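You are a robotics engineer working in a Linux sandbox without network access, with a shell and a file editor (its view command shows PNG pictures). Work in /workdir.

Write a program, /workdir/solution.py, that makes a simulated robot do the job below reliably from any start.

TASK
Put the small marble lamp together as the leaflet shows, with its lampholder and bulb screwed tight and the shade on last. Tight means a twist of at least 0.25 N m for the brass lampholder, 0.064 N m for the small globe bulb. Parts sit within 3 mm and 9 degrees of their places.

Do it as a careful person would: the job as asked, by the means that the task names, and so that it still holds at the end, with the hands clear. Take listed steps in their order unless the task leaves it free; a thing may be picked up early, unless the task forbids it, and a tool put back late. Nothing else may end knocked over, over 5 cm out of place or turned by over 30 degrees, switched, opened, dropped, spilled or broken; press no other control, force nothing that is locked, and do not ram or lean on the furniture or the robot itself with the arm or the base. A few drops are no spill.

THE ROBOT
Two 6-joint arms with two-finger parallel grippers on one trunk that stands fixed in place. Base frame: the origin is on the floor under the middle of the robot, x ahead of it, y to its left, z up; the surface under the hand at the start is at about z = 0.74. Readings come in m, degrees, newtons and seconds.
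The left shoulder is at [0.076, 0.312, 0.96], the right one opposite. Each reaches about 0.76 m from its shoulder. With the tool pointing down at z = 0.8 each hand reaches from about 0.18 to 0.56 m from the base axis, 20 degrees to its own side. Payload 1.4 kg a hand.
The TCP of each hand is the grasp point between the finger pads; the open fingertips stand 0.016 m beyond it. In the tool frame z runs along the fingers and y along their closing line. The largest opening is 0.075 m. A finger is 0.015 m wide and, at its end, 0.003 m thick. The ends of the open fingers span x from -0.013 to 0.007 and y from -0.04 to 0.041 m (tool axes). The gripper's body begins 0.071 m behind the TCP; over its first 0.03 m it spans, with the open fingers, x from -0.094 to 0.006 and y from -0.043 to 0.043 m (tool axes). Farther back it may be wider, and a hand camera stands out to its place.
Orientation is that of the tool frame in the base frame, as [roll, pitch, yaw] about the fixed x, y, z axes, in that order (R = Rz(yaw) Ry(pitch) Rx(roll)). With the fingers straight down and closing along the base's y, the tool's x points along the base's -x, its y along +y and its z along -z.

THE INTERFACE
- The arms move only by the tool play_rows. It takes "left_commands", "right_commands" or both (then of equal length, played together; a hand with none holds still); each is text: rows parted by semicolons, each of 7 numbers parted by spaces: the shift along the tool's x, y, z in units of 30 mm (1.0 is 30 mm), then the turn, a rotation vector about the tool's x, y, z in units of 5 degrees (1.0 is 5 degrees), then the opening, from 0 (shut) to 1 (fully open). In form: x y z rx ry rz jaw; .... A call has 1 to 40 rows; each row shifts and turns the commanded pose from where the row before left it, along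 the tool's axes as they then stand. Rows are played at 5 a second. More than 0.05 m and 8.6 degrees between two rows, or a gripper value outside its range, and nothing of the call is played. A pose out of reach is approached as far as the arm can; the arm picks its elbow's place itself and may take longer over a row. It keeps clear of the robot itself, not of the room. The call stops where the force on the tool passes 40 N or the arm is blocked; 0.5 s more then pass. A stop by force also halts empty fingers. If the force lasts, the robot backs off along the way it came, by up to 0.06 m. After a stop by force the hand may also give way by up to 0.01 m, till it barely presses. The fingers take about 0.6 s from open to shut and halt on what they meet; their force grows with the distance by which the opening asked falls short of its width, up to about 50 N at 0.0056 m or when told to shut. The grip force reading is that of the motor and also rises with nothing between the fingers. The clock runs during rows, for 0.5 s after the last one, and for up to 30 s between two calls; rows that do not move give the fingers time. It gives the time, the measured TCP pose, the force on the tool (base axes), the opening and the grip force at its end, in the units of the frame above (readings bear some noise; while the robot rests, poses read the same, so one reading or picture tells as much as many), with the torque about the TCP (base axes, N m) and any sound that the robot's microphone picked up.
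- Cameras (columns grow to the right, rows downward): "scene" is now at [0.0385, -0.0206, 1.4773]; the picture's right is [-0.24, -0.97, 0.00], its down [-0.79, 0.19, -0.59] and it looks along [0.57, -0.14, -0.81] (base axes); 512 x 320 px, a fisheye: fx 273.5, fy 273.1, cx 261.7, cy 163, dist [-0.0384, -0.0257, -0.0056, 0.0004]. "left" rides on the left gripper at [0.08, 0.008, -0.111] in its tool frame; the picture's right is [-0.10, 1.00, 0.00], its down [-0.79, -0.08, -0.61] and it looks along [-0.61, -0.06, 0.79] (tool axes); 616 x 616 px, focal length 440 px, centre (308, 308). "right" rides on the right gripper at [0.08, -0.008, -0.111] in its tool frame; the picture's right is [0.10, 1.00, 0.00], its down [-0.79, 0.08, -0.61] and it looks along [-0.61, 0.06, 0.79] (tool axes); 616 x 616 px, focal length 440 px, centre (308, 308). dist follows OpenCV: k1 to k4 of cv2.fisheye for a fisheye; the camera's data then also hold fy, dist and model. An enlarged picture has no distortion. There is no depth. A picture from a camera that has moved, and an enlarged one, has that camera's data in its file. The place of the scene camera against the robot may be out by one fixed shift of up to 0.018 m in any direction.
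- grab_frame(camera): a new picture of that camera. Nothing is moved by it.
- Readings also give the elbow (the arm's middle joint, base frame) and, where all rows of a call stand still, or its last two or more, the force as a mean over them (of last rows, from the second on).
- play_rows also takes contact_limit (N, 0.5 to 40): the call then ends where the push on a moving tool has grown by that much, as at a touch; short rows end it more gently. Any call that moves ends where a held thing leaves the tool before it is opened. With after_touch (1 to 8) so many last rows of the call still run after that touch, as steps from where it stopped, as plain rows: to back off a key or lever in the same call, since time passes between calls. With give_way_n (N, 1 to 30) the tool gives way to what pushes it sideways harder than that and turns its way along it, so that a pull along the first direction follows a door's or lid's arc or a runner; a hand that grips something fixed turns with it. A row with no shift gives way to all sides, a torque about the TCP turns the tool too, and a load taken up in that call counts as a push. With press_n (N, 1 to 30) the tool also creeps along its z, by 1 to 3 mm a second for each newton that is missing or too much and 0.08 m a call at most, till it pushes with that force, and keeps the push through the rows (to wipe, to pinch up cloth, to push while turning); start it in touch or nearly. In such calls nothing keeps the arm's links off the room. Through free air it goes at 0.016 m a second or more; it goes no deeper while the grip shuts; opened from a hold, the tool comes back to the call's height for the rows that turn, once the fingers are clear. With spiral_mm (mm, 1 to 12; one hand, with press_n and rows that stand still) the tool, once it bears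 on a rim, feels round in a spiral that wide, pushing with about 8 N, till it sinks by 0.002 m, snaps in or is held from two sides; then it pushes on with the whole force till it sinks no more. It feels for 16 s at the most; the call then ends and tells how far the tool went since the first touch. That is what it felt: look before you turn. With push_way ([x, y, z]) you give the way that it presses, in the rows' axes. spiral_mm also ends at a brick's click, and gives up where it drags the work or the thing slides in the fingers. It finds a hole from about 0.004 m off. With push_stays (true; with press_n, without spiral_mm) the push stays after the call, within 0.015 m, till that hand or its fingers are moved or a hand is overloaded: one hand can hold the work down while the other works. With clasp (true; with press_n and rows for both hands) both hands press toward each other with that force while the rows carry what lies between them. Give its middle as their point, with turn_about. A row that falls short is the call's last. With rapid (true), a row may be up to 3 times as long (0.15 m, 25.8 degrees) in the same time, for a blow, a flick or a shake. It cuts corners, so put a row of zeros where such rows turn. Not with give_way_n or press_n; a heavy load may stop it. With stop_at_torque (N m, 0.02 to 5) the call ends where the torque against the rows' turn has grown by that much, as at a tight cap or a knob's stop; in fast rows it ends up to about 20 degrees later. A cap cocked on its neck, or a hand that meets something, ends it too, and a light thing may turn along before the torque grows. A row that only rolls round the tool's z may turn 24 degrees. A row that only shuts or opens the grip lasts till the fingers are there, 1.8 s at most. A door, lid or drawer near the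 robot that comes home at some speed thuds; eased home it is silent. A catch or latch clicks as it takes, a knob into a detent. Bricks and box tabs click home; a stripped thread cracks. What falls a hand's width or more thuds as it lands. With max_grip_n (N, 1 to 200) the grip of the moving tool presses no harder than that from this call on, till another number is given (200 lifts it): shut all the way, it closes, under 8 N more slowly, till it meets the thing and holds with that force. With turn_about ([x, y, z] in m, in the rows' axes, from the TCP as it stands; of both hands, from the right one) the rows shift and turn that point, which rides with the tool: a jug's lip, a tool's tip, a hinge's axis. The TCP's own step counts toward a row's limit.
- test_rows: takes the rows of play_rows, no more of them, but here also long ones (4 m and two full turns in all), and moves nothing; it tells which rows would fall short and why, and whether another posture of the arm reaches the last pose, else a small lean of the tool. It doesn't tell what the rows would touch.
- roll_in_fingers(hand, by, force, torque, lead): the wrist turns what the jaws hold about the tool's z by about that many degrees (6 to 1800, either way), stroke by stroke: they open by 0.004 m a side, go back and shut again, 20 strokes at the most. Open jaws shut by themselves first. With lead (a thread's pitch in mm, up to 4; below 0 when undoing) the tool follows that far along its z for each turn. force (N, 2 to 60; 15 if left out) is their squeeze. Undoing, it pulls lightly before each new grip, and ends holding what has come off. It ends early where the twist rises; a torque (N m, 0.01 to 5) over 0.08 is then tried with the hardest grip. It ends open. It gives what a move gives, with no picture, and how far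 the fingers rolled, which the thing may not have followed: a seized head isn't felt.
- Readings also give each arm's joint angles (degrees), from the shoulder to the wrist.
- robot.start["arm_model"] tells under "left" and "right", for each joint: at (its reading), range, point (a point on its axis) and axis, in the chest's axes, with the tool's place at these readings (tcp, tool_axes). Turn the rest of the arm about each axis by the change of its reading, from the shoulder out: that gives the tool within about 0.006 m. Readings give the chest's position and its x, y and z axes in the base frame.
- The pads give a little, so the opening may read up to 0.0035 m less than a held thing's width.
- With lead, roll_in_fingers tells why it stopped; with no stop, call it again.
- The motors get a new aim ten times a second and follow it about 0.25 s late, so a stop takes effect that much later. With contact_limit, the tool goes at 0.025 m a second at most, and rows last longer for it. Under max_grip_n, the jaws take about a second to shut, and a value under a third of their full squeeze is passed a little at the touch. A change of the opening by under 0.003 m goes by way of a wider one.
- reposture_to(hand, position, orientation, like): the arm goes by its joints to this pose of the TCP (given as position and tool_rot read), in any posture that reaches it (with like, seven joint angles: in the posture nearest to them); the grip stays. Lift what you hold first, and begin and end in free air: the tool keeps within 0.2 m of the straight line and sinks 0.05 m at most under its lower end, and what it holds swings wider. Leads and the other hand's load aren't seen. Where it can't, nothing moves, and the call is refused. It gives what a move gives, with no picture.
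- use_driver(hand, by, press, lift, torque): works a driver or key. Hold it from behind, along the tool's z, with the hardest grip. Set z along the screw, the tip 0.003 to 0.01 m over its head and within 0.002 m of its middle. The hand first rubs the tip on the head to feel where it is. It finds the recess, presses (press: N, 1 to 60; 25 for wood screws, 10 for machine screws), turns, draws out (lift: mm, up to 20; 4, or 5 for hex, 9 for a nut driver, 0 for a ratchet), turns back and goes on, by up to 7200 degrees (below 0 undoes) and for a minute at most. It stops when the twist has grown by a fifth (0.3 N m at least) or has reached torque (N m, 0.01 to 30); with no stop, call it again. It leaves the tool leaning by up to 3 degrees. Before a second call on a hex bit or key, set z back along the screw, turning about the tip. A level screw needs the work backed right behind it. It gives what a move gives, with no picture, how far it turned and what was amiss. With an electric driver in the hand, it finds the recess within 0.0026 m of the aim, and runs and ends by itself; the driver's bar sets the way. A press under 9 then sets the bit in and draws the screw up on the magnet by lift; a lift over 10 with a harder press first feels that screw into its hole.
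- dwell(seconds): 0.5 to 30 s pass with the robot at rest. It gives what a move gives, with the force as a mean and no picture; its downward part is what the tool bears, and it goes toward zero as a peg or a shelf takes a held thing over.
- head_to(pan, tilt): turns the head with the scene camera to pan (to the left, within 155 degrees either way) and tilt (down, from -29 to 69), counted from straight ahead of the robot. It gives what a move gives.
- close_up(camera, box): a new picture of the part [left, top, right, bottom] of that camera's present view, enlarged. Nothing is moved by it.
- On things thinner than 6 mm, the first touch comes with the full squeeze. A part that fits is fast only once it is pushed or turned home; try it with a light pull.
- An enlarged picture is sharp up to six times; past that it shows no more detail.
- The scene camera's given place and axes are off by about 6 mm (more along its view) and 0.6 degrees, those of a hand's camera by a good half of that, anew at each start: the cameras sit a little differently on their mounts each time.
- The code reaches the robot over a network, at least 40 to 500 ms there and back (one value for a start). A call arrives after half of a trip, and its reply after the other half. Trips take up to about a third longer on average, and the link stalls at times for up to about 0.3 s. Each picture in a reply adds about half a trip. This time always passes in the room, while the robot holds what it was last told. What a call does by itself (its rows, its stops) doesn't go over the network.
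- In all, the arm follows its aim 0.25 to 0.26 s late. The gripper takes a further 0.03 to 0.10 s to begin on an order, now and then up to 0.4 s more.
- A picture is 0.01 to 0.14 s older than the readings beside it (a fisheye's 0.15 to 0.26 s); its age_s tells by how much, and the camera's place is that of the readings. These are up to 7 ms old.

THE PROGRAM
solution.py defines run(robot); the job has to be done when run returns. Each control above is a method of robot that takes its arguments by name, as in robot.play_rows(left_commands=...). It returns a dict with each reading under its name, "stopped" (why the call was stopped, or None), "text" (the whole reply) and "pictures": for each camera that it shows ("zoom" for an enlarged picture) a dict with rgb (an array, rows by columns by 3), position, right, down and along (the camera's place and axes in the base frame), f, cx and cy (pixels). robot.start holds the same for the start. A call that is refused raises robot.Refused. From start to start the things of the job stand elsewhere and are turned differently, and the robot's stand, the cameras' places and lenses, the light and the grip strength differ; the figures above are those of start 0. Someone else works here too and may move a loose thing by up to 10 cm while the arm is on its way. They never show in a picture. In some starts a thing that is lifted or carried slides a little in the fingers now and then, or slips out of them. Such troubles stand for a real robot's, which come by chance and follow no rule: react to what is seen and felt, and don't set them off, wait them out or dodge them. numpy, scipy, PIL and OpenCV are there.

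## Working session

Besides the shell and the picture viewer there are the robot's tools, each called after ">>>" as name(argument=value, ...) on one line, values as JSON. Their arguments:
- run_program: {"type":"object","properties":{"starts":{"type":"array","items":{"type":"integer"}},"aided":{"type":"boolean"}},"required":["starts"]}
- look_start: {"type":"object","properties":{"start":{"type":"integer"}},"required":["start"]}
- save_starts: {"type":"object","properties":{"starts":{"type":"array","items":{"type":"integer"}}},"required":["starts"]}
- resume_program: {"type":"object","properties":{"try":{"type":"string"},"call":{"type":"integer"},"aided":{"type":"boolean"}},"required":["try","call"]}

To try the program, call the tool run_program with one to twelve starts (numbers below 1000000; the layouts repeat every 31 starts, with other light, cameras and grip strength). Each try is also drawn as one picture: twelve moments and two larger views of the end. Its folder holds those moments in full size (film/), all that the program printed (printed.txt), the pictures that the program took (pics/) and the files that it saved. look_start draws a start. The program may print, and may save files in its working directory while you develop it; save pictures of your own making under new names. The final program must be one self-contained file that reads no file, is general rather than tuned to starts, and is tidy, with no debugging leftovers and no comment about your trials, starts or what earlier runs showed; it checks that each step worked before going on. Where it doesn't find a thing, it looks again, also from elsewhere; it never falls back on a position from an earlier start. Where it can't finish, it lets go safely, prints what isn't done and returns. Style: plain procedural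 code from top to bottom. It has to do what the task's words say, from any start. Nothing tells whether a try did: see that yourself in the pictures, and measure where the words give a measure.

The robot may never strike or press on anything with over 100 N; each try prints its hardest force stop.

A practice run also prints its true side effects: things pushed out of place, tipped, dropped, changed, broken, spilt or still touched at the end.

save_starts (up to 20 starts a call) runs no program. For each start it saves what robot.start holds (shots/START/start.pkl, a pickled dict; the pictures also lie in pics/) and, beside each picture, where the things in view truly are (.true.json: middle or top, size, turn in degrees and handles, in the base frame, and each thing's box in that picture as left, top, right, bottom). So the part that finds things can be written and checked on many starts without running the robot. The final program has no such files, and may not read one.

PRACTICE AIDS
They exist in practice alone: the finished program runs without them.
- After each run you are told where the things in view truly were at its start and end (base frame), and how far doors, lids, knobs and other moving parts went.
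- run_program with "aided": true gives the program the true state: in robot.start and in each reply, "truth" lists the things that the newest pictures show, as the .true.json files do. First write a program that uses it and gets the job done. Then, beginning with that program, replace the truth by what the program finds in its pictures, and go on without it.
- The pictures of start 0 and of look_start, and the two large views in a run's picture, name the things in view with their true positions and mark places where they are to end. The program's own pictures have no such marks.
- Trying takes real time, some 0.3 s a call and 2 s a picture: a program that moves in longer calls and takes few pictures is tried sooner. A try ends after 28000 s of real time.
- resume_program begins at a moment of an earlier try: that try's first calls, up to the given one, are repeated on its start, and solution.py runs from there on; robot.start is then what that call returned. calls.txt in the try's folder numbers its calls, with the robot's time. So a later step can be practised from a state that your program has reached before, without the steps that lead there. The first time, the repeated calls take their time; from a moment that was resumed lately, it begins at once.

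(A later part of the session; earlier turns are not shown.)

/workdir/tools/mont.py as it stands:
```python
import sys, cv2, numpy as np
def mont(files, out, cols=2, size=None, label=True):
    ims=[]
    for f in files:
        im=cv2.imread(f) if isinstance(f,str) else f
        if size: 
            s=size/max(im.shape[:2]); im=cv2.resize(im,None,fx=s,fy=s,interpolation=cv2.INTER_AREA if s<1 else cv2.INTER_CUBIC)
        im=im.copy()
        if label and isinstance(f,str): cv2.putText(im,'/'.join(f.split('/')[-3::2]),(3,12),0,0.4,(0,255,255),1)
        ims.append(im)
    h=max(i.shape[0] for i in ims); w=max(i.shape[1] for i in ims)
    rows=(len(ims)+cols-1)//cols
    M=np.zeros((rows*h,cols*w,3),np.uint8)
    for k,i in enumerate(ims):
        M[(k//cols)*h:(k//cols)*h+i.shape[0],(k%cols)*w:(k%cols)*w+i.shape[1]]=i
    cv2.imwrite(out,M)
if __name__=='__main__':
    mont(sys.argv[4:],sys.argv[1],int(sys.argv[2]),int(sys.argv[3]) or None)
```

```bash
cd /workdir && cat src/60_look.py src/70_plan.py
```

```text
# ---------------------------------------------------------------- looking

STANDING = firmness([1.5, 1.5, 0.2], [FLAT, FLAT, 1.5])
THREADED = firmness([0.5, 0.5, 3], [0.2, 0.2, 1.5])


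def scene_view(w, box):
    picture = w["robot"].close_up(camera="scene", box=[int(edge) for edge in box])["pictures"]["zoom"]
    view = make_view(picture, w["scene"])
    arms = [body for hand in HANDS for body in arm_bodies(hand, true_pose(w[hand]), w[hand]["opening"])]
    view["arms"] = [dict(body, T=inv(view["T"]) @ body["T"]) for body in arms + [TRUNK]]
    return view


def scene_close_up(w, point, radius):
    """An enlarged view of the scene camera round a point."""
    lens = w["lens"]
    x, y, z = apply(inv(w["scene"] @ camera_pose(lens)), point)
    angle = np.arctan2(np.hypot(x, y), z)
    angle *= 1 + sum(k * angle ** (2 * n + 2) for n, k in enumerate(lens["dist"]))
    half = np.clip(lens["f"] * radius / np.linalg.norm([x, y, z]), 42, 155)
    middle = [lens["cx"], lens["cy"]] + lens["f"] * angle * unit(np.array([x, y]))
    middle = middle.clip(half, np.array(lens["rgb"].shape[1::-1]) - half)
    return scene_view(w, [*(middle - half), *(middle + half)])


def table_view(w):
    """A sharp view of the whole table."""
    w["lens"] = w["robot"].grab_frame(camera="scene")["pictures"]["scene"]
    return mosaic([scene_view(w, [left, top, left + 136, top + 136]) for left in (72, 190, 308) for top in (56, 136)])


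def level_scene(w, view):
    """Correct the scene camera so that the things found stand upright on the table."""
    ties = [(thing, None, thing["T"], firmness([50, 50, FLAT], [FLAT, FLAT, 3])) for thing in w["things"]]
    bodies = [thing for thing in w["things"] if thing["kind"] != "leaflet"]
    adjust([view], bodies, [], [(view, None, view["read"], firmness(12, 0.6))] + ties, view["T"][:3, 3], (6, 5, 4, 3, 2, 2, 1.5))
    w["scene"] = view["T"] @ inv(view["read"])
    for leaflet in things_of(w, "leaflet"):
        lay_on(view, leaflet, bodies, [-2 * DEG, 0, 2 * DEG], 0.04)


def things_of(w, kind):
    return [thing for thing in w["things"] if thing["kind"] == kind]


def missing(w, kind):
    """How many things of this kind should be on the table and aren't accounted for."""
    return (EXTRAS + ORDER[w["done"]:]).count(kind) - len(things_of(w, kind))


def find_all(w, view, colours, *kinds):
    """Find the missing things of these kinds, the surest first. Once the work has begun, parts may have fallen over."""
    while any(missing(w, kind) for kind in kinds):
        rests = [(kind, 0) for kind in kinds]
        if w["done"] or w["tried"]:
            rests += [(hold["kind"], hold["tilt"]) for hold in HOLDS if hold["kind"] in kinds and hold["tilt"]]
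        found = [find(view, colours, kind, w["lamp"]["shape"] if kind == "foot" else SHAPES[kind], w["things"], tilt)
                 for kind, tilt in rests if missing(w, kind)]
        thing = max(found, key=lambda entry: entry["likeness"])
        if thing["likeness"] < 0.25:
            return
        w["things"].append(thing)


def find_bands(w, view, colours):
    """Bands that lie on the tray's ridges."""
    for tray in things_of(w, "tray"):
        for y in (-0.07, 0, 0.07):
            band = {"kind": "band", "shape": SHAPES["band"], "T": tray["T"] @ pose([0, y, 0.015])}
            lay_on(view, band, w["things"], [-2 * DEG, 0, 2 * DEG], 0.004)
            known = any(np.linalg.norm(middle_of(other) - middle_of(band)) < 0.02 for other in things_of(w, "band"))
            if missing(w, "band") and not known and coloured(view, band, [], colours) > 0.6 and support(view, band, [])[0] > 0.3:
                w["things"].append(band)


def in_place(view, thing, things, colours):
    others = [other for other in things if other is not thing and (other["kind"], thing["kind"]) != ("tray", "band")]
    share, count = support(view, thing, things)
    return coloured(view, thing, others, colours) > 0.45 and (share > 0.4 or count < 8)


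def on_lamp(w, part):
    off = np.linalg.norm(part["T"][:2, 3] - w["lamp"]["T"][:2, 3])
    return off < 0.012 and 0.01 < height_of(part) < ENTRY[w["done"]] - 0.004


def find_on_lamp(w, view, colours):
    """The part of the present step, if it has been left at some height on the lamp."""
    step, kind = w["done"], ORDER[w["done"]]
    tries = [{"kind": kind, "shape": SHAPES[kind], "T": raised(w["lamp"]["T"], height)}
             for height in np.arange(SEAT[step], ENTRY[step] - 0.004, MM)]
    part = max(tries, key=lambda thing: support(view, thing, w["things"])[0] * coloured(view, thing, [], colours))
    if support(view, part, w["things"])[0] > 0.55 and coloured(view, part, [], colours) > 0.6:
        w["things"].append(part)


def turn_by_marks(w, thing, marks_mm, turns):
    """Give the thing the one of these turns at which its brass marks stand out best from what lies beside them."""
    view, scores = scene_close_up(w, middle_of(thing), 0.1), []
    _, green, blue = np.moveaxis(np.log(cv2.GaussianBlur(view["rgb"], (0, 0), 1.5) + 4), 2, 0)
    for turn in turns:
        points = np.array([apply(thing["T"] @ upright([0, 0, 0], turn + beside * DEG), np.array(marks_mm) * MM)
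                           for beside in (0, -16, 16)])
        seen = ~hidden(view["T"][:3, 3], points[0], w["things"]) & ~behind_arms(view, points[0])
        yellow = sample(green - blue, project(view, points))
        scores.append(((yellow[0] - yellow[1:].max(0)).clip(0, 0.6) - 0.1) @ seen - 0.01 * abs(turn))
    thing["T"] = thing["T"] @ upright([0, 0, 0], turns[np.argmax(scores)])


def see_spokes(w, shade, reach):
    turn_by_marks(w, shade, SPOKES, np.arange(-reach, reach, 0.5) * DEG)
    for arm in (w[hand] for hand in HANDS if w[hand]["held"] is shade):
        arm["grip"] = inv(true_pose(arm)) @ shade["T"]


def survey(w):
    """Keep the things that still show where they were, and find the others."""
    view, first = table_view(w), not any(w[hand]["calibrated"] for hand in HANDS)
    colours = colour_masks(view)
    held = [w[hand]["held"] for hand in HANDS if w[hand]["held"]]
    w["things"] = held + [thing for thing in things_but(w, *held) if in_place(view, thing, w["things"], colours)]
    for kind in ("leaflet", "foot"):
        find_all(w, view, colours, kind)
    if missing(w, "foot"):
        if first:
            w["robot"].head_to(pan=25 * (-1) ** len(w["troubles"]), tilt=55)
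            w["things"] = []
        raise RuntimeError("the lamp's foot isn't in sight")
    w["lamp"] = things_of(w, "foot")[0]
    if w["tried"] and missing(w, ORDER[w["done"]]):
        find_on_lamp(w, view, colours)
    for kind in ("shade", "tray"):
        find_all(w, view, colours, kind)
    if first:
        level_scene(w, view)
    find_bands(w, view, colours)
    for kinds in (["holder", "ring", "band"], ["taper", "flared", "bulb"], ["green"]):
        find_all(w, view, colours, *kinds)
    if first:
        level_scene(w, view)
    turn_by_marks(w, w["lamp"], DOT, np.arange(4) * 90 * DEG)
    for shade in things_of(w, "shade"):
        if not any(shade is part for part in held):
            see_spokes(w, shade, 60)


def mount_of(arm):
    return twisted(np.eye(4), arm["errors"][MOUNT], CAMERA)


def hand_picture(w, arm):
    return w["robot"].grab_frame(camera=arm["name"])["pictures"][arm["name"]]


def hand_view(arm, picture):
    tool = true_pose(arm)
    view = make_view(picture, tool @ mount_of(arm) @ inv(arm["read"]))
    view["arms"] = hand_bodies(inv(view["T"]) @ tool, arm["opening"]) + [dict(TRUNK, T=inv(view["T"]))]
    return view


def learn(arm, model, twist, after):
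    """Update the arm's errors from the twist that a fit gave its camera, and the covariance it left."""
    before = model @ arm["doubt"] @ model.T
    gain = arm["doubt"] @ model.T @ np.linalg.inv(before)
    arm["errors"] = arm["errors"] + gain @ twist
    arm["doubt"] = arm["doubt"] - gain @ (before - after) @ gain.T


def see_fingers(arm, picture):
    """Learn the camera's place on the hand from where the fingers show."""
    view = hand_view(arm, picture)
    view["T"], view["arms"] = inv(true_pose(arm)) @ view["T"], []
    start, fingers = view["T"], fingers_at(np.eye(4), arm["opening"], FINGER_LINES)
    points, ways = (np.concatenate(part) for part in zip(*[outline(view, finger, []) for finger in fingers]))
    doubt = arm["doubt"][MOUNT, MOUNT]
    shift = best_shift(view, points, ways, 12000 * np.sqrt(doubt[1, 1]))[1]
    view["T"] = start @ pose(np.r_[-shift * 0.13 / view["f"], 0])
    after = adjust([view], fingers, [], [(view, None, start, np.linalg.inv(doubt))], CAMERA, (8, 6, 4, 3, 2, 1.5))
    if min(support(view, finger, [])[0] for finger in fingers) > 0.6:
        learn(arm, np.eye(len(ERROR_SPREAD))[MOUNT], twist_between(start, view["T"], CAMERA), after)


def in_fingers(arm):
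    """How a held part may lie against where it is taken to be."""
    pivot = PARTS[arm["held"]["kind"]]["pivot"]
    return firmness([3, 0.6, 3], [min(pivot, 1), pivot, min(pivot, 1)], true_pose(arm)[:3, :3])


def borne_out(views, body, bodies):
    """The share of the body's outline that these views bear out; a glimpse of it counts for less."""
    shares, counts = np.array([support(view, body, bodies) for view in views]).T
    return shares @ np.sqrt(counts) / (np.sqrt(counts).sum() + 1)


def seek_in_fingers(arm, views, part, bodies):
    """Fit the held part anew, from all the ways in which it may have slid or turned between the fingers."""
    axes, about, start = true_pose(arm)[:3, :3], true_pose(arm)[:3, 3], part["T"]
    tries = [(borne_out(views, part, bodies) + 0.05, start)]
    for x, z, turn in product((-6, 0, 6), (-6, 0, 6, 12), (-10, 0, 10)):
        part["T"] = twisted(start, np.r_[axes @ [x, 0, z] * MM, axes[:, 1] * turn * DEG], about)
        adjust(views, [part], bodies, [(part, None, part["T"], firmness([3, 0.6, 3], [1, 4, 1], axes))], about, (8, 5, 3, 1.5))
        far = np.linalg.norm(twist_between(start, part["T"], about) * np.repeat([5, 0.3], 3))
        tries.append((borne_out(views, part, bodies) - far, part["T"]))
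    part["T"] = max(tries, key=lambda entry: entry[0])[1]


def look(w, arm, focus, from_head=False, picture=None):
    """Fit the hand's camera, the thing in focus and any held part to new pictures.

    Returns whether they all showed as expected; only then is anything learnt.
    """
    held, about = arm["held"], true_pose(arm)[:3, 3]
    view = hand_view(arm, picture or hand_picture(w, arm))
    start, model = view["T"], error_model(arm["name"], arm["read"], arm["load"], about)
    doubt = model @ arm["doubt"] @ model.T
    near = [thing for thing in w["things"] if thing is focus or thing is held or
            (thing["kind"] not in ("leaflet", "shade") and in_picture(view, project(view, middle_of(thing)), -60))]
    screens = [thing for thing in w["things"] if not any(thing is other for other in near)]
    views = [view] + ([scene_close_up(w, middle_of(held or focus) - UP * 0.03, 0.06 + width_of(held or focus) / 2)] if from_head else [])
    places = [v["T"] for v in views]
    swing = 3 * np.sqrt(np.trace(doubt[3:, 3:]) + np.trace(doubt[:3, :3]) / 0.2 ** 2)
    for coarse in (swing > 4 * DEG, swing <= 4 * DEG):
        copies = [dict(thing) for thing in near]
        checked = [copy for copy, thing in zip(copies, near) if thing is focus or thing is held]
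        for v, T in zip(views, places):
            v["T"] = T
        ties = [(view, None, start, np.linalg.inv(doubt))] + [(v, None, v["T"], firmness(0.8, 0.15)) for v in views[1:]]
        for copy, thing in zip(copies, near):
            firm = (in_fingers(arm) if thing is held else 100 * STANDING if thing is w["lamp"] else
                    THREADED if on_lamp(w, thing) else STANDING)
            ties.append((copy, view if thing is held else None, thing["T"], firm))
        if coarse:
            swing_camera(view, [copy for copy, thing in zip(copies, near) if thing is not held], screens, np.clip(swing, 3 * DEG, 12 * DEG))
            for copy, thing in zip(copies, near):
                if thing is held:
                    copy["T"] = view["T"] @ inv(start) @ thing["T"]
        after = adjust(views, copies, screens, ties, about, (12, 8, 6, 4, 3, 2, 1.5))
        for copy, thing in zip(copies, near):
            if thing is held and borne_out(views, copy, copies + screens) < 0.7:
                seek_in_fingers(arm, views, copy, copies + screens)
        if all(borne_out(views, copy, copies + screens) > 0.46 for copy in checked):
            learn(arm, model, twist_between(start, view["T"], about), after[:6, :6])
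            for copy, thing in zip(copies, near):
                if thing is held or (thing is focus and thing is not w["lamp"]):
                    thing["T"] = copy["T"]
            if held:
                arm["grip"] = inv(true_pose(arm)) @ held["T"]
            return True
    return False


def search(w, kind):
    """Look over the table with the hands' cameras, for a part that the head doesn't see."""
    for hand, (x, y, heading) in product(HANDS, ((0.25, 0.22, -95), (0.5, 0.22, -70), (0.36, 0.25, 70))):
        arm, goal = w[hand], pose([x, y * SIDE[hand], 0.97], tool_axes(heading * DEG * SIDE[hand], 0))
        if missing(w, kind) and room(hand, [goal], hand_balls(FULL_OPENING), w["things"])[0] > 0.02:
            park(w, w[OTHER[hand]])
            arm["jaw"] = FULL_OPENING
            travel(w, arm, goal)
            view = hand_view(arm, hand_picture(w, arm))
            colours = colour_masks(view)
            find_bands(w, view, colours)
            find_all(w, view, colours, kind)


def calibrate(w, arm):
    """Learn the arm's errors by looking at the lamp's foot from several sides."""
    hand, foot = arm["name"], w["lamp"]["T"][:3, 3]
    bearing, seen = stance_of(hand, w["lamp"]["T"])[0], 0
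    for turn, slant, back, height, jaw in ((-30, 15, 0.15, 0.19, 0.07), (5, 25, 0.14, 0.17, 0.05), (40, 25, 0.13, 0.16, 0.065),
                                           (20, 45, 0.12, 0.14, 0.06)):
        heading = bearing - SIDE[hand] * turn * DEG
        goal = pose(foot + [-back * np.cos(heading), -back * np.sin(heading), height], tool_axes(heading, slant * DEG))
        if room(hand, [goal], hand_balls(FULL_OPENING), obstacles(w, arm))[0] > 0.025 and joint_room(hand, goal) > 6 * DEG:
            arm["jaw"] = jaw
            travel(w, arm, goal)
            picture = hand_picture(w, arm)
            see_fingers(arm, picture)
            if not look(w, arm, w["lamp"], picture=picture):
                break
            seen += 1
    if not seen:
        raise RuntimeError(f"the {hand} hand's camera doesn't show the lamp's foot")
    arm["calibrated"] = True


# ---------------------------------------------------------------- choosing grasps

NOTCH = 15 * DEG
RELAY_COST = 12


def like_turns(kind):
    """The turns about its axis that leave the part the same."""
    return np.arange(0, 360, PARTS[kind]["alike"]) * DEG


def spun(poses, turns):
    return np.array([upright([0, 0, 0], turn) for turn in turns])[:, None] @ poses


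def hold_for(kind, T):
    return min((hold for hold in HOLDS if hold["kind"] == kind), key=lambda hold: abs(hold["tilt"] * DEG - lean_of(T)))


def grasps_for(hold):
    """Tool poses in the part's frame, by like turn and by way of gripping."""
    pad, spot, (least, most) = np.array(hold["pad"]) * MM, np.array(hold["spot"]) * MM, hold["slants"]
    ways = [pose(spot * [1, side, 1] - R @ pad, R) for side in ((1, -1) if spot[1] else (1,))
            for R in (tool_axes(0, slant * DEG) for slant in range(least, most + 1, 5))]
    if hold["kind"] == "shade":
        ways = [upright([0, 0, 0], k * NOTCH) @ way for k in range(8) for way in ways]
    return spun(ways, like_turns(hold["kind"]))


def open_width(hold):
    return min(hold["width"] * MM + 0.022, FULL_OPENING)


def strain(arm, hold, tools, heights, bodies):
    """How awkward it is for the arm to go through these heights above each tool pose; infinite if it can't."""
    hand, balls = arm["name"], np.unique(np.r_[hand_balls(open_width(hold)), hand_balls(hold["width"] * MM)], axis=0)
    poses = (np.array([pose(UP * height) for height in heights])[:, None, None] @ tools).reshape(-1, 4, 4)
    joints, bulky = joint_room(hand, poses), balls[:, 3] > 0.009
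    cost, able = np.full(len(poses), np.inf), (joints > 3 * DEG) & (np.abs(poses[:, 2, 1]) < 0.2) & (poses[:, 2, 2] < -0.1)
    if able.any():
        gap, fingers = (room(hand, poses[able], some, bodies) for some in (balls[bulky], balls[~bulky]))
        cramp = 3 * (1 - gap / 0.025).clip(0) ** 2 + 20 * (1 - gap / (6 * MM)).clip(0)
        cost[able] = np.where(np.minimum(gap, fingers) > 0, cramp + 6 * (1 - joints[able] / (15 * DEG)).clip(0) ** 2, np.inf)
    return cost.reshape(len(heights), *tools.shape[:2]).max(0)


def picking_cost(w, arm, part, hold, tools):
    bodies = things_but(w, part, w["lamp"] if on_lamp(w, part) else None)
    cost = strain(arm, hold, tools, np.linspace(0, hold["hover"] * MM, 3), bodies)
    targets = tools[..., :3, 3].reshape(-1, 3)
    cameras = targets + (tools[..., :3, :3] @ CAMERA).reshape(-1, 3) + UP * hold["hover"] * MM
    return cost + 20 * hidden(cameras, targets, [TRUNK]).reshape(cost.shape)


def drop_of(step, grasps):
    """How far above its seat the part must be let go, for the rod not to meet the palm."""
    tip = ((ROD_TOP - SEAT[step]) * UP - grasps[..., :3, 3]) * grasps[..., :3, 2]
    return ((tip.sum(-1) + 0.056) / np.minimum(grasps[..., 2, 2], -0.01)).clip(0)


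def placing_cost(w, arm, part, hold, grasps):
    step = w["done"]
    seat, bodies = raised(w["lamp"]["T"], SEAT[step]), things_but(w, part, w["lamp"])
    tools = seat @ grasps
    cost = strain(arm, hold, tools, np.linspace(0, ENTRY[step] - SEAT[step] + 0.025, 4), bodies)
    if part["kind"] in THREADS:
        cost += strain(arm, hold, seat @ upright([0, 0, 0], -2 * NOTCH) @ grasps, [0], bodies)
    drop, slant = drop_of(step, grasps) / MM, np.arctan2(-tools[..., 2, 0], -tools[..., 2, 2]) / DEG
    hidden_from_head = tools[..., 1, 1] ** 2
    cost += drop / 8 + ((slant - 40) / 35) ** 2 + 1.5 * hidden_from_head
    return np.where((drop > 15) | (slant < -12) | (slant > 78), np.inf, cost)


def best_grasp(w, part, T):
    """The cheapest way to take the part from this pose: cost, arm and grasp.

    A grasp with which the part can't go on the lamp costs more, as it must be put down and taken anew.
    """
    hold, choices = hold_for(part["kind"], T), []
    grasps = grasps_for(hold)
    tools, relay = T @ grasps, RELAY_COST + 8 * (grasps[0, :, 2, 2] + 0.85) ** 2
    for arm in (w[hand] for hand in HANDS):
        cost = picking_cost(w, arm, part, hold, tools) + np.minimum(placing_cost(w, arm, part, hold, grasps).min(0), relay)
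        for hand, tool in w["tried"]:
            cost += 1.5 * (hand == arm["name"]) * (np.abs(tools - tool).max((2, 3)) < 0.2)
        choices.append((cost.min(), arm, grasps[np.unravel_index(cost.argmin(), cost.shape)]))
    return min(choices, key=lambda entry: entry[0])


def best_yaw(w, arm):
    """How to turn the held part on the lamp; None if the arm can't put it there as it is held."""
    turns = like_turns(arm["held"]["kind"])
    cost = placing_cost(w, arm, arm["held"], arm["hold"], spun([inv(arm["grip"])], turns))[:, 0]
    return turns[cost.argmin()] if cost.min() < RELAY_COST + 2 else None


def best_spot(w, arm):
    """A free place on the table for the held part, and a way to rest there, from which it is easy to take on."""
    part, choices = arm["held"], []
    places = table_grid(0.04)[3:11, 7:-6].reshape(-1, 3)
    gaps = clearance(places[:, None] + UP * [[0.01], [0.06]], np.full(2, 0.75 * width_of(part)), things_but(w, part))
    for tilt in (hold["tilt"] for hold in HOLDS if hold["kind"] == part["kind"] and hold["tilt"] <= arm["hold"]["tilt"]):
        spots = np.array([[upright(place, yaw) for yaw in np.arange(24) * NOTCH] for place in places])
        spots = spots @ resting(part["shape"], tilt)
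        cost = picking_cost(w, arm, part, arm["hold"], spots @ inv(arm["grip"]))
        cost += np.where(gaps > 0.015, 2 - 40 * gaps, np.inf)[:, None]
        for i, j in np.random.default_rng(0).permutation(np.argwhere(cost < cost.min() + 1.5))[:40]:
            choices.append((cost[i, j] + best_grasp(w, part, spots[i, j])[0] + abs(places[i, 1]), spots[i, j]))
    if not choices:
        raise RuntimeError(f"there is no free place for the {part['kind']}")
    return min(choices, key=lambda entry: entry[0])[1]


def best_stroke(w, arm, yaw):
    """The first and the last yaw of a clockwise stroke that takes in the held part's present one."""
    part, yaws = arm["held"], yaw + np.arange(6, -7, -1) * NOTCH
    tools = raised(w["lamp"]["T"], SEAT[w["done"]]) @ spun([inv(arm["grip"])], yaws)
    cost = strain(arm, arm["hold"], tools, [0, 0.01], things_but(w, part, w["lamp"]))[:, 0].clip(0, 9)
    _, first, last = min((cost[a:b + 1].max() + 0.6 * (a - b) - 0.01 * a, yaws[a], yaws[b])
                         for a in range(7) for b in range(max(a + 2, 6), a + 7))
    return first, last
```

```bash
cd /workdir && cat src/80_job.py; cat src/90_debug.py; cat src/x9.py; cat tools/build.sh
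```

```text
# ---------------------------------------------------------------- handling the parts

def holds(arm):
    return abs(arm["opening"] / MM + 1.5 - arm["hold"]["width"]) < 5 and arm["opening"] > 0.4 * MM


def check_hold(arm):
    if not holds(arm):
        raise RuntimeError(f"the {arm['hold']['kind']} isn't between the fingers")


def check_look(w, arm, focus, **options):
    if look(w, arm, focus, **options):
        return
    move(w, arm, [arm["aim"]])
    if not look(w, arm, focus, **options):
        raise RuntimeError(f"the {focus['kind']}{' or the held part' if arm['held'] else ''} isn't where it should be")


def close_on(w, arm, part):
    set_jaw(w, arm, 0, max_grip_n=PARTS[part["kind"]]["force"])
    check_hold(arm)
    arm["held"] = part


def grip_pose(part, grasp):
    """The tool's pose for a grasp, with the fingertips kept off the table."""
    T = part["T"] @ grasp
    return raised(T, max(0, TABLE + 0.5 * MM - apply(T, np.array(TIP) * MM)[2]))


def take(w):
    """Grip the next part, and lift it unless it is on the lamp already. Returns the arm."""
    kind = ORDER[w["done"]]
    if not things_of(w, kind):
        search(w, kind)
    parts = [part for part in things_of(w, kind) if on_lamp(w, part)] or things_of(w, kind)
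    if not parts:
        raise RuntimeError(f"the {kind} isn't in sight")
    cost, arm, grasp, part = min(((*best_grasp(w, part, part["T"]), part) for part in parts), key=lambda entry: entry[0])
    if np.isinf(cost):
        raise RuntimeError(f"no hand can take the {kind}")
    w["tried"].append((arm["name"], part["T"] @ grasp))
    park(w, w[OTHER[arm["name"]]])
    arm["hold"] = hold_for(kind, part["T"])
    arm["jaw"], hover = open_width(arm["hold"]), arm["hold"]["hover"] * MM
    travel(w, arm, raised(grip_pose(part, grasp), hover))
    check_look(w, arm, part)
    settle(w, arm, raised(grip_pose(part, grasp), hover - 0.015), 2 * MM)
    if lower(w, arm, raised(grip_pose(part, grasp), 3 * MM), 0.012, force=6) > 4 * MM:
        raise RuntimeError(f"the hand can't get down to the {kind}")
    check_look(w, arm, part)
    settle(w, arm, grip_pose(part, grasp))
    close_on(w, arm, part)
    arm["grip"], arm["load"], arm["aim"] = inv(true_pose(arm)) @ part["T"], PARTS[kind]["weight"], arm["read"]
    if not on_lamp(w, part):
        lift(w, arm, 0.04)
        check_hold(arm)
    return arm


def put_down(w, arm):
    part, spot = arm["held"], best_spot(w, arm)
    travel(w, arm, raised(spot @ inv(arm["grip"]), 0.03))
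    look(w, arm, part, from_head=True)
    settle(w, arm, raised(spot @ inv(arm["grip"]), 0.015), 2 * MM)
    lower(w, arm, raised(spot @ inv(arm["grip"]), -0.01), 0.004, guided=True, force=3.5)
    bear_down(w, arm, 0.3)
    let_go(w, arm, open_width(arm["hold"]))
    part["T"] = twisted(spot, twist_between(spot, part["T"], spot[:3, 3]) * [1, 1, 0, 0, 0, 1], spot[:3, 3])
    lift(w, arm, arm["hold"]["hover"] * MM)


def tool_for(w, arm, yaw, height):
    """Where the tool must be for the held part to stand on the lamp's axis."""
    return w["lamp"]["T"] @ upright(UP * height, yaw) @ inv(arm["grip"])


def line_up(w, arm, yaw):
    """Hold the part over the lamp, looking and correcting till a new look changes nothing."""
    entry = ENTRY[w["done"]]
    travel(w, arm, tool_for(w, arm, yaw, entry + 0.022))
    for count in range(4):
        check_hold(arm)
        before = arm["held"]["T"]
        check_look(w, arm, w["lamp"], from_head=True)
        if arm["held"]["kind"] == "shade":
            see_spokes(w, arm["held"], 20)
        change = twist_between(before, arm["held"]["T"], before[:3, 3])
        settle(w, arm, tool_for(w, arm, yaw, entry + 0.007), 1.3 * MM)
        if count and np.linalg.norm(change[:3]) < 1.5 * MM and abs(change[5]) < 2 * DEG:
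            return


def rub_round(w, arm, yaw, radius, guided):
    """Press the held part lightly on what it has caught on, and take it once round the lamp's axis with a wiggle."""
    part, about = arm["held"], arm["held"]["T"][:3, 3]
    way = twist_between(arm["read"], reading_for(arm, tool_for(w, arm, yaw, height_of(part))), about)
    middle = twisted(arm["read"], way * (0.5 if guided else 1), about)
    arm["load"] = PARTS[part["kind"]]["weight"] - (2.2 if guided else 1.3)
    move(w, arm, [twisted(middle, radius * np.array([np.cos(a), np.sin(a), 0, 0, 0, 12 * np.sin(2 * a)]), about)
                  for a in np.arange(13) * np.pi / 6] + [middle])
    arm["load"] = PARTS[part["kind"]]["weight"]


def slide_on(w, arm, yaw):
    """Lower the held part onto the lamp, as far as it goes without turning."""
    step, kind = w["done"], arm["held"]["kind"]
    rest = SEAT[step] + (THREADS[kind]["length"] if kind in THREADS else drop_of(step, inv(arm["grip"])))
    on_rod, stages = ENTRY[step] == ROD_TOP, [(ENTRY[step] - 0.008, 0.004, False)]
    if kind not in THREADS:
        stages += [(ENTRY[step] - 0.03, 0.007, on_rod), (rest + 0.006, 0.016 if on_rod else 0.008, on_rod)]
    for height, stride, guided in stages:
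        goal, radii = tool_for(w, arm, yaw, height), [2, 3, 4, 1.5, 2.5, 3.5, 5, 2, 3, 4, 6, 2.5, 4.5, 7]
        while lower(w, arm, goal, stride, guided) > 4 * MM:
            if not radii:
                raise RuntimeError(f"the {kind} doesn't go down")
            rub_round(w, arm, yaw, radii.pop(0) * MM, guided)
    lower(w, arm, tool_for(w, arm, yaw, rest - 1 * MM), 0.004, guided=True)


def grip_anew(w, arm, yaw, first, height):
    """Open the fingers, swing them back round the part to the start of a stroke, and close them."""
    part = arm["held"]
    let_go(w, arm, open_width(arm["hold"]) - 0.004)
    move(w, arm, [reading_for(arm, tool_for(w, arm, turn, height)) for turn in [*np.linspace(yaw, first, 13), first]])
    for _ in range(3):
        settle(w, arm, tool_for(w, arm, first, height), 2.5 * MM)
        set_jaw(w, arm, 0, max_grip_n=PARTS[part["kind"]]["force"])
        if holds(arm):
            break
        let_go(w, arm, open_width(arm["hold"]) - 0.004)
        arm["grip"] = arm["grip"] @ pose(-UP * 2.5 * MM)
        lift(w, arm, 2.5 * MM)
    check_hold(arm)
    arm["held"] = part


def screw_in(w, arm, yaw):
    """Turn the held part clockwise, notch by notch and stroke by stroke, till the twist says that it is tight."""
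    part, seat = arm["held"], SEAT[w["done"]]
    thread, height = THREADS[part["kind"]], min(height_of(part), seat + THREADS[part["kind"]]["length"])
    first, last = best_stroke(w, arm, yaw)
    twists = [0.05] * 5
    while min(twists[-2:]) < min(np.median(twists), 0.2) + thread["tight"]:
        if height < seat - 1.5 * thread["pitch"]:
            raise RuntimeError(f"the {part['kind']} doesn't get tight")
        if yaw < last + 2 * DEG:
            grip_anew(w, arm, yaw, first, max(height, seat))
            yaw = first
        angle = min(yaw - last, NOTCH if twists[-1] < np.median(twists) + 0.09 else 3 * DEG)
        yaw, height, arm["load"] = yaw - angle, height - thread["pitch"] * angle / (2 * np.pi), -1.0
        move(w, arm, [reading_for(arm, tool_for(w, arm, yaw, max(height, seat)))])
        twists.append(arm["twist"])


def leave(w, arm, yaw):
    """Let go of the part on the lamp, see where it sits, and take the hand away."""
    part = arm["held"]
    if part["kind"] not in THREADS:
        bear_down(w, arm, 0.5)
    let_go(w, arm, open_width(arm["hold"]))
    part["T"] = w["lamp"]["T"] @ upright(UP * SEAT[w["done"]], yaw)
    rise_clear(w, arm)
    check_look(w, arm, part, from_head=True)
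    if part["kind"] == "shade":
        park(w, arm)
        see_spokes(w, part, 20)


def rise_clear(w, arm):
    """Go straight up, till the hand and its load are above what stands near."""
    now = true_pose(arm)[:3, 3]
    near = [thing for thing in things_but(w, arm["held"]) if np.linalg.norm(thing["T"][:2, 3] - now[:2]) < 0.11]
    top = max([levels_of(thing).max() for thing in near if thing["kind"] != "leaflet"] + [TABLE + 0.02])
    lowest = min(now[2] - 0.02, levels_of(arm["held"]).min() if arm["held"] else np.inf)
    if lowest < top + 0.01:
        lift(w, arm, top + 0.015 - lowest)


def seated_part(w):
    """The part of the present step, if it has been seen in its place on the lamp."""
    for part in things_of(w, ORDER[w["done"]]):
        turn = wrap(yaw_of(inv(w["lamp"]["T"]) @ part["T"]), 120 * DEG) if part["kind"] == "shade" else 0
        if on_lamp(w, part) and abs(height_of(part) - SEAT[w["done"]]) < 4 * MM and max(lean_of(part["T"]), abs(turn)) < 5 * DEG:
            return part
    return None


def fit_part(w):
    """Bring the next part from wherever it is to its place on the lamp."""
    kind, arm = ORDER[w["done"]], next((w[hand] for hand in HANDS if w[hand]["held"]), None)
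    if arm or kind in THREADS or not seated_part(w):
        arm = arm or take(w)
        for _ in range(3):
            if best_yaw(w, arm) is None and not on_lamp(w, arm["held"]):
                put_down(w, arm)
                arm = take(w)
        if on_lamp(w, arm["held"]):
            yaw = yaw_of(inv(w["lamp"]["T"]) @ arm["held"]["T"])
            yaw -= wrap(yaw, PARTS[kind]["alike"] * DEG)
        else:
            yaw = best_yaw(w, arm)
            if yaw is None:
                raise RuntimeError(f"no hand can bring the {kind} to the lamp")
            line_up(w, arm, yaw)
        slide_on(w, arm, yaw)
        if kind in THREADS:
            screw_in(w, arm, yaw)
        leave(w, arm, yaw)
    part = seated_part(w)
    if not part:
        raise RuntimeError(f"the {kind} doesn't sit right")
    w["things"] = things_but(w, part)
    w["lamp"]["shape"] = w["lamp"]["shape"] + lifted(part["shape"], SEAT[w["done"]])
    w["done"], w["tried"] = w["done"] + 1, []


# ---------------------------------------------------------------- the job

def back_off(w):
    """After a trouble: open the fingers unless they carry a part clear of the lamp, and take the arms away."""
    for arm in (w[hand] for hand in HANDS):
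        part = arm["held"]
        if part and (on_lamp(w, part) or not holds(arm)):
            w["things"] = things_but(w, part)
            let_go(w, arm, open_width(arm["hold"]))
        elif not part and arm["jaw"] == 0:
            let_go(w, arm, arm["opening"] + 0.022)
        rise_clear(w, arm)
    for hand in HANDS:
        park(w, w[hand])


def new_world(robot):
    w = {"robot": robot, "things": [], "scene": np.eye(4), "lamp": {"shape": SHAPES["foot"]}, "done": 0, "tried": [],
         "troubles": []}
    for hand in HANDS:
        w[hand] = new_arm(hand, robot.start)
    robot.head_to(pan=0, tilt=60)
    return w


def empty_hands(w):
    for arm in (w[hand] for hand in HANDS if w[hand]["held"]):
        put_down(w, arm)
        park(w, arm)


def assemble(w):
    """Go on with the lamp from wherever things stand. A part that gives trouble again is sought and taken anew."""
    kind, troubles = ORDER[w["done"]], w["troubles"].count(w["done"])
    back_off(w)
    survey(w)
    if troubles > 1:
        empty_hands(w)
    for hand in HANDS[::-1]:
        if not w[hand]["calibrated"]:
            park(w, w[OTHER[hand]])
            calibrate(w, w[hand])
    if troubles in (3, 6):
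        w["things"] = things_but(w, *[part for part in things_of(w, kind) if not on_lamp(w, part)])
        search(w, kind)
    while w["done"] < len(ORDER):
        fit_part(w)


def attempt(w, work):
    try:
        work(w)
    except (RuntimeError, w["robot"].Refused) as trouble:
        print(f"After {w['done']} of {len(ORDER)} parts: {trouble}.")
        w["troubles"].append(w["done"])


def run(robot):
    w = new_world(robot)
    while w["done"] < len(ORDER) and w["troubles"].count(w["done"]) < 8:
        attempt(w, assemble)
    for work in (back_off, empty_hands, back_off):
        attempt(w, work)
    print("The lamp is put together." if w["done"] == len(ORDER) else f"Not fitted: {', '.join(ORDER[w['done']:])}.")


# ================================================================ practice only
import pickle, time, traceback, os, base64, zlib
np.set_printoptions(precision=4, suppress=True, linewidth=220)
DBG = {"n": 0, "calls": 0, "log": open("log.txt", "w"), "truth": {}, "w": None}
U6 = np.repeat([MM, DEG], 3)
KIND = {'tall marble taper': 'taper', 'brass band': 'band', 'green marble block': 'green', 'flared marble block': 'flared', 'small linen lampshade': 'shade', 'brass lampholder': 'holder', 'small globe bulb': 'bulb', 'marble lamp foot': 'foot'}
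def log(*a):
    print(f"[{DBG['calls']}]", *a, file=DBG["log"], flush=True)
def fmt(T):
    return f"{(T[:3,3]/MM).round(1)} yaw {yaw_of(T)/DEG:.1f} lean {lean_of(T)/DEG:.1f}"
def dbg_draw(view, bodies, screens=[]):
    im = np.ascontiguousarray(view['rgb'][..., ::-1]).astype(np.uint8)
    for b in bodies:
        p, _ = outline(view, b, bodies + screens, 5)
        for u, v in project(view, p): cv2.circle(im, (int(round(u * 16)), int(round(v * 16))), 12, (0, 0, 255), -1, cv2.LINE_AA, 4)
    return im
def dbg_save(name, ims):
    h = max(i.shape[0] for i in ims)
    cv2.imwrite(f"o{DBG['calls']:04d}_{name}.jpg", np.hstack([np.pad(i, ((0, h - i.shape[0]), (0, 0), (0, 0))) for i in ims]), [1, 88])
class Spy:
    def __init__(s, r): s.r = r; s.start = r.start; s.Refused = r.Refused
    def __getattr__(s, name):
        def f(**k):
            r = getattr(s.r, name)(**k); DBG["calls"] += 1; DBG["reply"] = r
            if r.get("truth") and r.get("pictures"): DBG["truth"] = r["truth"] + (DBG["truth"] if DBG.get("tcall") == DBG["calls"] - 1 else []); DBG["tcall"] = DBG["calls"]
            for t in r.get("truth") or [] if r.get("pictures") else []:
                old = DBG.setdefault("places", {}).setdefault(t["name"], [])
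                if t["foot_top_z"][0] < 0.758 and not any(np.linalg.norm(np.array(t["centre"]) - c) < 0.004 for c in old):
                    if DBG["calls"] > 10 and old: log("   ** MOVED", t["name"], t["centre"], t["yaw"], t["tilt"])
                    old.append(np.array(t["centre"]))
            if name not in ("grab_frame", "close_up", "test_rows"):
                DBG["move"] = r
                ex = ' | '.join(l for l in r['text'].split('\n') if not l.startswith(('left_', 'right_', 'time', 'chest', 'head', 'truth')) and 'joints allow' not in l)
                if ex or r["stopped"]: log("   !!", name, r["stopped"], ex[:400])
            return r
        return f
def hook(name):
    def deco(g):
        f = globals().get(name)
        if f: globals()[name] = lambda *a, **k: g(f, *a, **k)
    return deco
def truth_of(thing):
    ts = [t for t in DBG["truth"] if KIND.get(t["name"]) == thing["kind"]]
    if not ts: return ""
    t = min(ts, key=lambda t: np.linalg.norm(t["centre"] - middle_of(thing)))
    return f" TRUE {t['centre']} yaw {t['yaw']} tilt {t['tilt']} z {t['foot_top_z']} diff {((middle_of(thing) - t['centre']) / MM).round(1)}"
@hook("play")
def _(f, w, arm, commands, **k):
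    out = f(w, arm, commands, **k); r = DBG["move"]; h = arm["name"]
    if arm["held"]: DBG.setdefault("twists", []).append(arm["twist"])
    log(f"     {h[0]} t{r['time']:.0f} n{len(commands)} true {(true_pose(arm)[:3,3]/MM).round(1)} yaw {yaw_of(true_pose(arm))/DEG:.1f} lag {(twist_between(arm['aim'], arm['read'], arm['read'][:3,3])/U6).round(1)} F {felt(arm)[:3].round(1)} T {felt(arm)[3:].round(2)} Tz {r[h+'_torque'][2]} o {arm['opening']/MM:.1f} g {r[h+'_finger_force']}", k or "")
    return out
@hook("survey")
def _(f, w, *a, **k):
    t = time.process_time(); out = f(w, *a, **k)
    dbg_save("survey", [dbg_draw(DBG["table view"], w["things"])])
    log(f"survey cpu {time.process_time()-t:.1f}", (twist_between(np.eye(4), w["scene"], camera_pose(w["lens"])[:3, 3]) / U6).round(1))
    for th in w["things"]: log("  ", th["kind"], fmt(th["T"]), f"{th.get('likeness', 0):.2f}", truth_of(th))
    return out
@hook("route")
def _(f, w, arm, goal):
    t = time.process_time()
    try: return f(w, arm, goal)
    except RuntimeError: checkpoint(dict(w, goal=goal), "noway_" + arm["name"]); raise
    finally: DBG["route cpu"] = DBG.get("route cpu", 0) + time.process_time() - t
@hook("table_view")
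def _(f, *a, **k):
    DBG["table view"] = f(*a, **k); return DBG["table view"]
@hook("adjust")
def _(f, views, bodies, screens, *a, **k):
    out = f(views, bodies, screens, *a, **k); DBG["fit"] = views, bodies, screens; return out
@hook("see_fingers")
def _(f, arm, picture):
    out = f(arm, picture); (v,), b, _s = DBG["fit"]
    dbg_save("fingers", [dbg_draw(v, b)]); log("fingers", [round(support(v, x, [])[0], 2) for x in b], (arm["errors"][MOUNT] / U6).round(1))
    return out
@hook("look")
def _(f, w, arm, focus, *a, **k):
    T0 = true_pose(arm); g0 = arm.get("grip"); F0 = focus["T"]; t = time.process_time(); ok = f(w, arm, focus, *a, **k); t = time.process_time() - t
    views, copies, screens = DBG["fit"]
    dbg_save("look", [dbg_draw(v, copies, screens) for v in views])
    kinds = (focus["kind"], arm["held"] and arm["held"]["kind"])
    log("look", arm["name"], focus["kind"], ok, f"cpu {t:.1f}", [(c["kind"], *[f"{s:.2f}/{n}" for s, n in (support(v, c, copies + screens) for v in views)]) for c in copies if c["kind"] in kinds],
        "tool", (twist_between(T0, true_pose(arm), T0[:3, 3]) / U6).round(1), "focus", (twist_between(F0, focus["T"], F0[:3, 3]) / U6).round(1)[[0, 1, 2, 5]], truth_of(focus))
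    if arm["held"]: log("    held", fmt(arm["held"]["T"]), "in hand", (twist_between(g0, arm["grip"], np.zeros(3)) / U6).round(1), "to lamp", (apply(inv(w["lamp"]["T"]), arm["held"]["T"][:3, 3]) / MM).round(1), truth_of(arm["held"]))
    return ok
@hook("see_spokes")
def _(f, w, shade, reach):
    y = yaw_of(shade["T"]); f(w, shade, reach); log("spokes", f"{y/DEG:.1f} -> {yaw_of(shade['T'])/DEG:.1f}", truth_of(shade))
@hook("fit_part")
def _(f, w):
    checkpoint(w, w["done"]); log("==== step", w["done"], ORDER[w["done"]])
    return f(w)
@hook("assemble")
def _(f, w):
    try:
        if DBG.pop("resumed", 0):
            while w["done"] < len(ORDER): fit_part(w)
        else: f(w)
    except RuntimeError as e:
        log("TROUBLE", e, [fr.name for fr in traceback.extract_tb(e.__traceback__) if fr.name not in ("_", "<lambda>")]); checkpoint(w, "trouble"); raise
@hook("screw_in")
def _(f, w, arm, yaw):
    DBG["twists"] = []
    try: return f(w, arm, yaw)
    finally: log("screwed", len(DBG["twists"]), "median", np.median(DBG["twists"] or [0]), "last", DBG["twists"][-8:])
@hook("new_world")
def _(f, robot):
    if "STATE" in globals():
        w, DBG["calls"] = pickle.loads(zlib.decompress(base64.b64decode(STATE))); w["robot"] = robot; DBG["resumed"] = "trouble" not in STATE_NAME
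        w.setdefault("troubles", [])
        for h in HANDS: w[h]["hold"] = w[h].get("hold") or hold_for(ORDER[w["done"]], np.eye(4)); w[h].setdefault("calibrated", True)
    else: w = f(robot)
    DBG["w"] = w
    return w
def checkpoint(w, name):
    pickle.dump(({k: v for k, v in w.items() if k not in ("robot", "last look")}, DBG["calls"]), open(f"state_{DBG['calls']}_{name}.pkl", "wb"))
@hook("run")
def _(f, robot):
    t = time.time()
    try: f(Spy(robot))
    except Exception:
        log(traceback.format_exc()); print(traceback.format_exc()[-900:])
    log(f"real {time.time() - t:.0f} cpu {time.process_time():.0f} routes {DBG.get('route cpu', 0):.0f}")

DROP = {"rng": None, "plan": None}
@hook("slide_on")
def _(f, w, arm, yaw):
    log("LINED UP", arm["hold"]["tilt"], truth_of(arm["held"])); lift(w, arm, 0.015); raise KeyError
def drop(w):
    arm = next((w[h] for h in HANDS if w[h]["held"]), None) or take(w); rng = DROP["rng"]
    for _ in range(200):
        a, r = rng.uniform(-np.pi, np.pi), rng.uniform(0.03, 0.22)
        s = stance_of(arm["name"], true_pose(arm)); T = pose(w["lamp"]["T"][:3, 3] + [r * np.cos(a), r * np.sin(a), 0.28 - 0.7 * r], true_pose(arm)[:3, :3])
        if joint_room(arm["name"], T) > 10 * DEG and T[0, 3] > 0.27:
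            try: route(w, arm, T); break
            except RuntimeError: pass
    travel(w, arm, T); log("DROP", arm["held"]["kind"], fmt(arm["held"]["T"]), f"r {r:.2f}")
    set_jaw(w, arm, 0.07); set_jaw(w, arm, 0)
def run(robot):
    w = new_world(Spy(robot)); DROP["rng"] = rng = np.random.default_rng(int(robot.start["left_position"][0] * 1e4))
    try:
        back_off(w); survey(w)
        for hand in HANDS[::-1]:
            park(w, w[OTHER[hand]]); calibrate(w, w[hand])
        for step in rng.permutation([0, 0, 6, 6, 7, 7, 8, 8, 2, 1])[:6]:
            w["done"], w["tried"], w["troubles"] = int(step), [], []
            if ORDER[step] in DROP.setdefault("lost", []): continue
            try: drop(w)
            except RuntimeError as e: log("NO DROP", e); back_off(w); survey(w); empty_hands(w); continue
            w["troubles"] = [w["done"]]
            try:
                while len(w["troubles"]) < 4: attempt(w, assemble)
                print("LOST", ORDER[step]); log("LOST", ORDER[step]); DROP["lost"].append(ORDER[step]); attempt(w, back_off)
            except KeyError: print("ok", ORDER[step])
            attempt(w, empty_hands); attempt(w, back_off); survey(w)
    except Exception:
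        log(traceback.format_exc()); print(traceback.format_exc()[-900:])
def missing(w, kind):
    return (EXTRAS + ORDER).count(kind) - len(things_of(w, kind))
#!/bin/bash
# build.sh [final | state.pkl] [extra.py]
cd /workdir
cat src/[1-8]*.py > solution.py
[ "$1" = final ] && exit
cat src/90_debug.py >> solution.py
for a in "$@"; do case $a in
*.pkl) python3 -c "import base64,zlib,sys;print('STATE=',repr(base64.b64encode(zlib.compress(open('$a','rb').read())).decode()))" >> solution.py; echo "STATE_NAME='$a'" >> solution.py;;
*.py) cat $a >> solution.py;;
esac; done
python3 -c "exec(open('solution.py').read().replace('open(\"log.txt\", \"w\")','None'))"
```

```bash
cd /workdir && ls runs | tail -12; grep -n "at its end" runs/037_*/log.txt | head -20; cat tools/sm.sh tools/lg.sh tools/ed.py tools/off.py
```

```text
033_start1
033_start11
033_start14
033_start2
033_start3
034_start14
035_start14
036_start14
037_start13
037_start15
037_start4
037_start9
runs/037_start9/log.txt:366:[301]    !! play_rows None right hand out of reach, approached as far as the arm can: row 27 (row 27: joint 4 at its end (1 is at the shoulder); short by 0.004 m and 4.0 degrees)
runs/037_start9/log.txt:369:[302]    !! play_rows None right hand out of reach, approached as far as the arm can: row 1 (row 1: joint 4 at its end (1 is at the shoulder); short by 0.009 m and 1.0 degrees)
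#!/bin/bash
for d in $(ls -dv /workdir/runs/$1_start${2:-*}); do n=$(basename $d); echo "== $n $(tail -1 $d/log.txt)"; /workdir/tools/lg.sh $n | grep -E "TROUBLE|MOVED|screwed|!!| False |spokes.*z \[(0.9|1)" | sed -E 's/tool \[0\. .*//; s/; the commanded.*//; s/assemble fit_part //; s/diff.*//' | awk '{k=$0; sub(/^\[[0-9]+\]/,"",k); if (k!=p) print; p=k}' | cut -c1-${3:-150}; done
#!/bin/bash
# lg.sh RUN [from to [moves]]
f=$(ls -d /workdir/runs/$1)/log.txt
awk -v a=${2:-0} -v b=${3:-99999} -v m=${4:-0} '{n=$1; gsub(/[\[\]]/,"",n); if ($1 ~ /^\[[0-9]+\]$/) c=n+0; if (c>=a && c<=b && (m || $2 !~ /^[lr]$/)) print}' $f | sed -E 's/ +/ /g; s/\[ /[/g; s/ \]/]/g; s/focus \[0\. 0\. 0\. 0\.\].*//; s/cpu [0-9.]+ //; s/TRUE \[[^]]*\]/TRUE/; s/[(),'"'"']//g'
def sub(f,*pairs):
    f='/workdir/src/'+f;s=open(f).read()
    for a,b in zip(pairs[::2],pairs[1::2]):
        assert s.count(a)==1,(f,s.count(a),a)
        s=s.replace(a,b)
    open(f,'w').write(s)
def func(f,name,new):
    import re
    f='/workdir/src/'+f;s=open(f).read()
    m=re.search(r'^def '+name+r'\(.*?(?=^\S|\Z)',s,re.S|re.M) if 0 else re.search(r'^def '+name+r'\(.*\n(?:(?:[ \t].*)?\n)*',s,re.M)
    assert m,name
    s=s[:m.start()]+(new.strip('\n')+'\n\n\n' if new else '')+s[m.end():]
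    open(f,'w').write(s.rstrip('\n')+'\n')
import json,glob,pickle,sys,os
import numpy as np, cv2
np.set_printoptions(precision=4,suppress=True,linewidth=200)
for _f in sorted(glob.glob('/workdir/src/[1-8]*.py')): exec(compile(open(_f).read(),_f,'exec'))
from mont import mont
def loadpic(path):
    path=path.replace('.png','')
    P=json.load(open(path+'.json'));P['rgb']=cv2.imread(path+'.png')[...,::-1]
    return P
KIND={'tall marble taper':'taper','brass band':'band','green marble block':'green','flared marble block':'flared','small linen lampshade':'shade','brass lampholder':'holder','small globe bulb':'bulb','marble lamp foot':'foot'}
def truth_bodies(things):
    out={}
    for t in things:
        if t['name'] in KIND:
            k=KIND[t['name']]
            out[(k,tuple(t['centre']))]={'kind':k,'shape':SHAPES[k],'T':upright([*t['centre'][:2],t['foot_top_z'][0]],t['yaw']*DEG)}
    return list(out.values())
def draw(view,bodies,screens=[],scale=1,col=(0,0,255),im=None):
    if im is None:
        im=np.ascontiguousarray(view['rgb'][...,::-1]).astype(np.uint8)
        if scale!=1: im=cv2.resize(im,None,fx=scale,fy=scale,interpolation=cv2.INTER_CUBIC)
    for b in bodies:
        p,_=outline(view,b,bodies+screens,4)
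        for u,v in (project(view,p)+.5)*scale-.5: cv2.circle(im,(int(round(u*16)),int(round(v*16))),12,col,-1,cv2.LINE_AA,4)
    return im
def survey_pics(run):
    """lists of (scene, 6 zooms, following zooms) for every survey of a run"""
    fs=sorted(glob.glob(f'/workdir/runs/{run}/pics/*.png'),key=lambda f:int(os.path.basename(f).split('_')[0]))
    return [fs[i:i+9] for i,f in enumerate(fs) if f.endswith('scene.png') and len(fs)>i+6 and all(g.endswith('zoom.png') for g in fs[i+1:i+7])]
def state(run,name):
    return pickle.load(open(glob.glob(f'/workdir/runs/{run}/state_{name}*.pkl')[0],'rb'))[0]
U6=np.repeat([MM,DEG],3)
```

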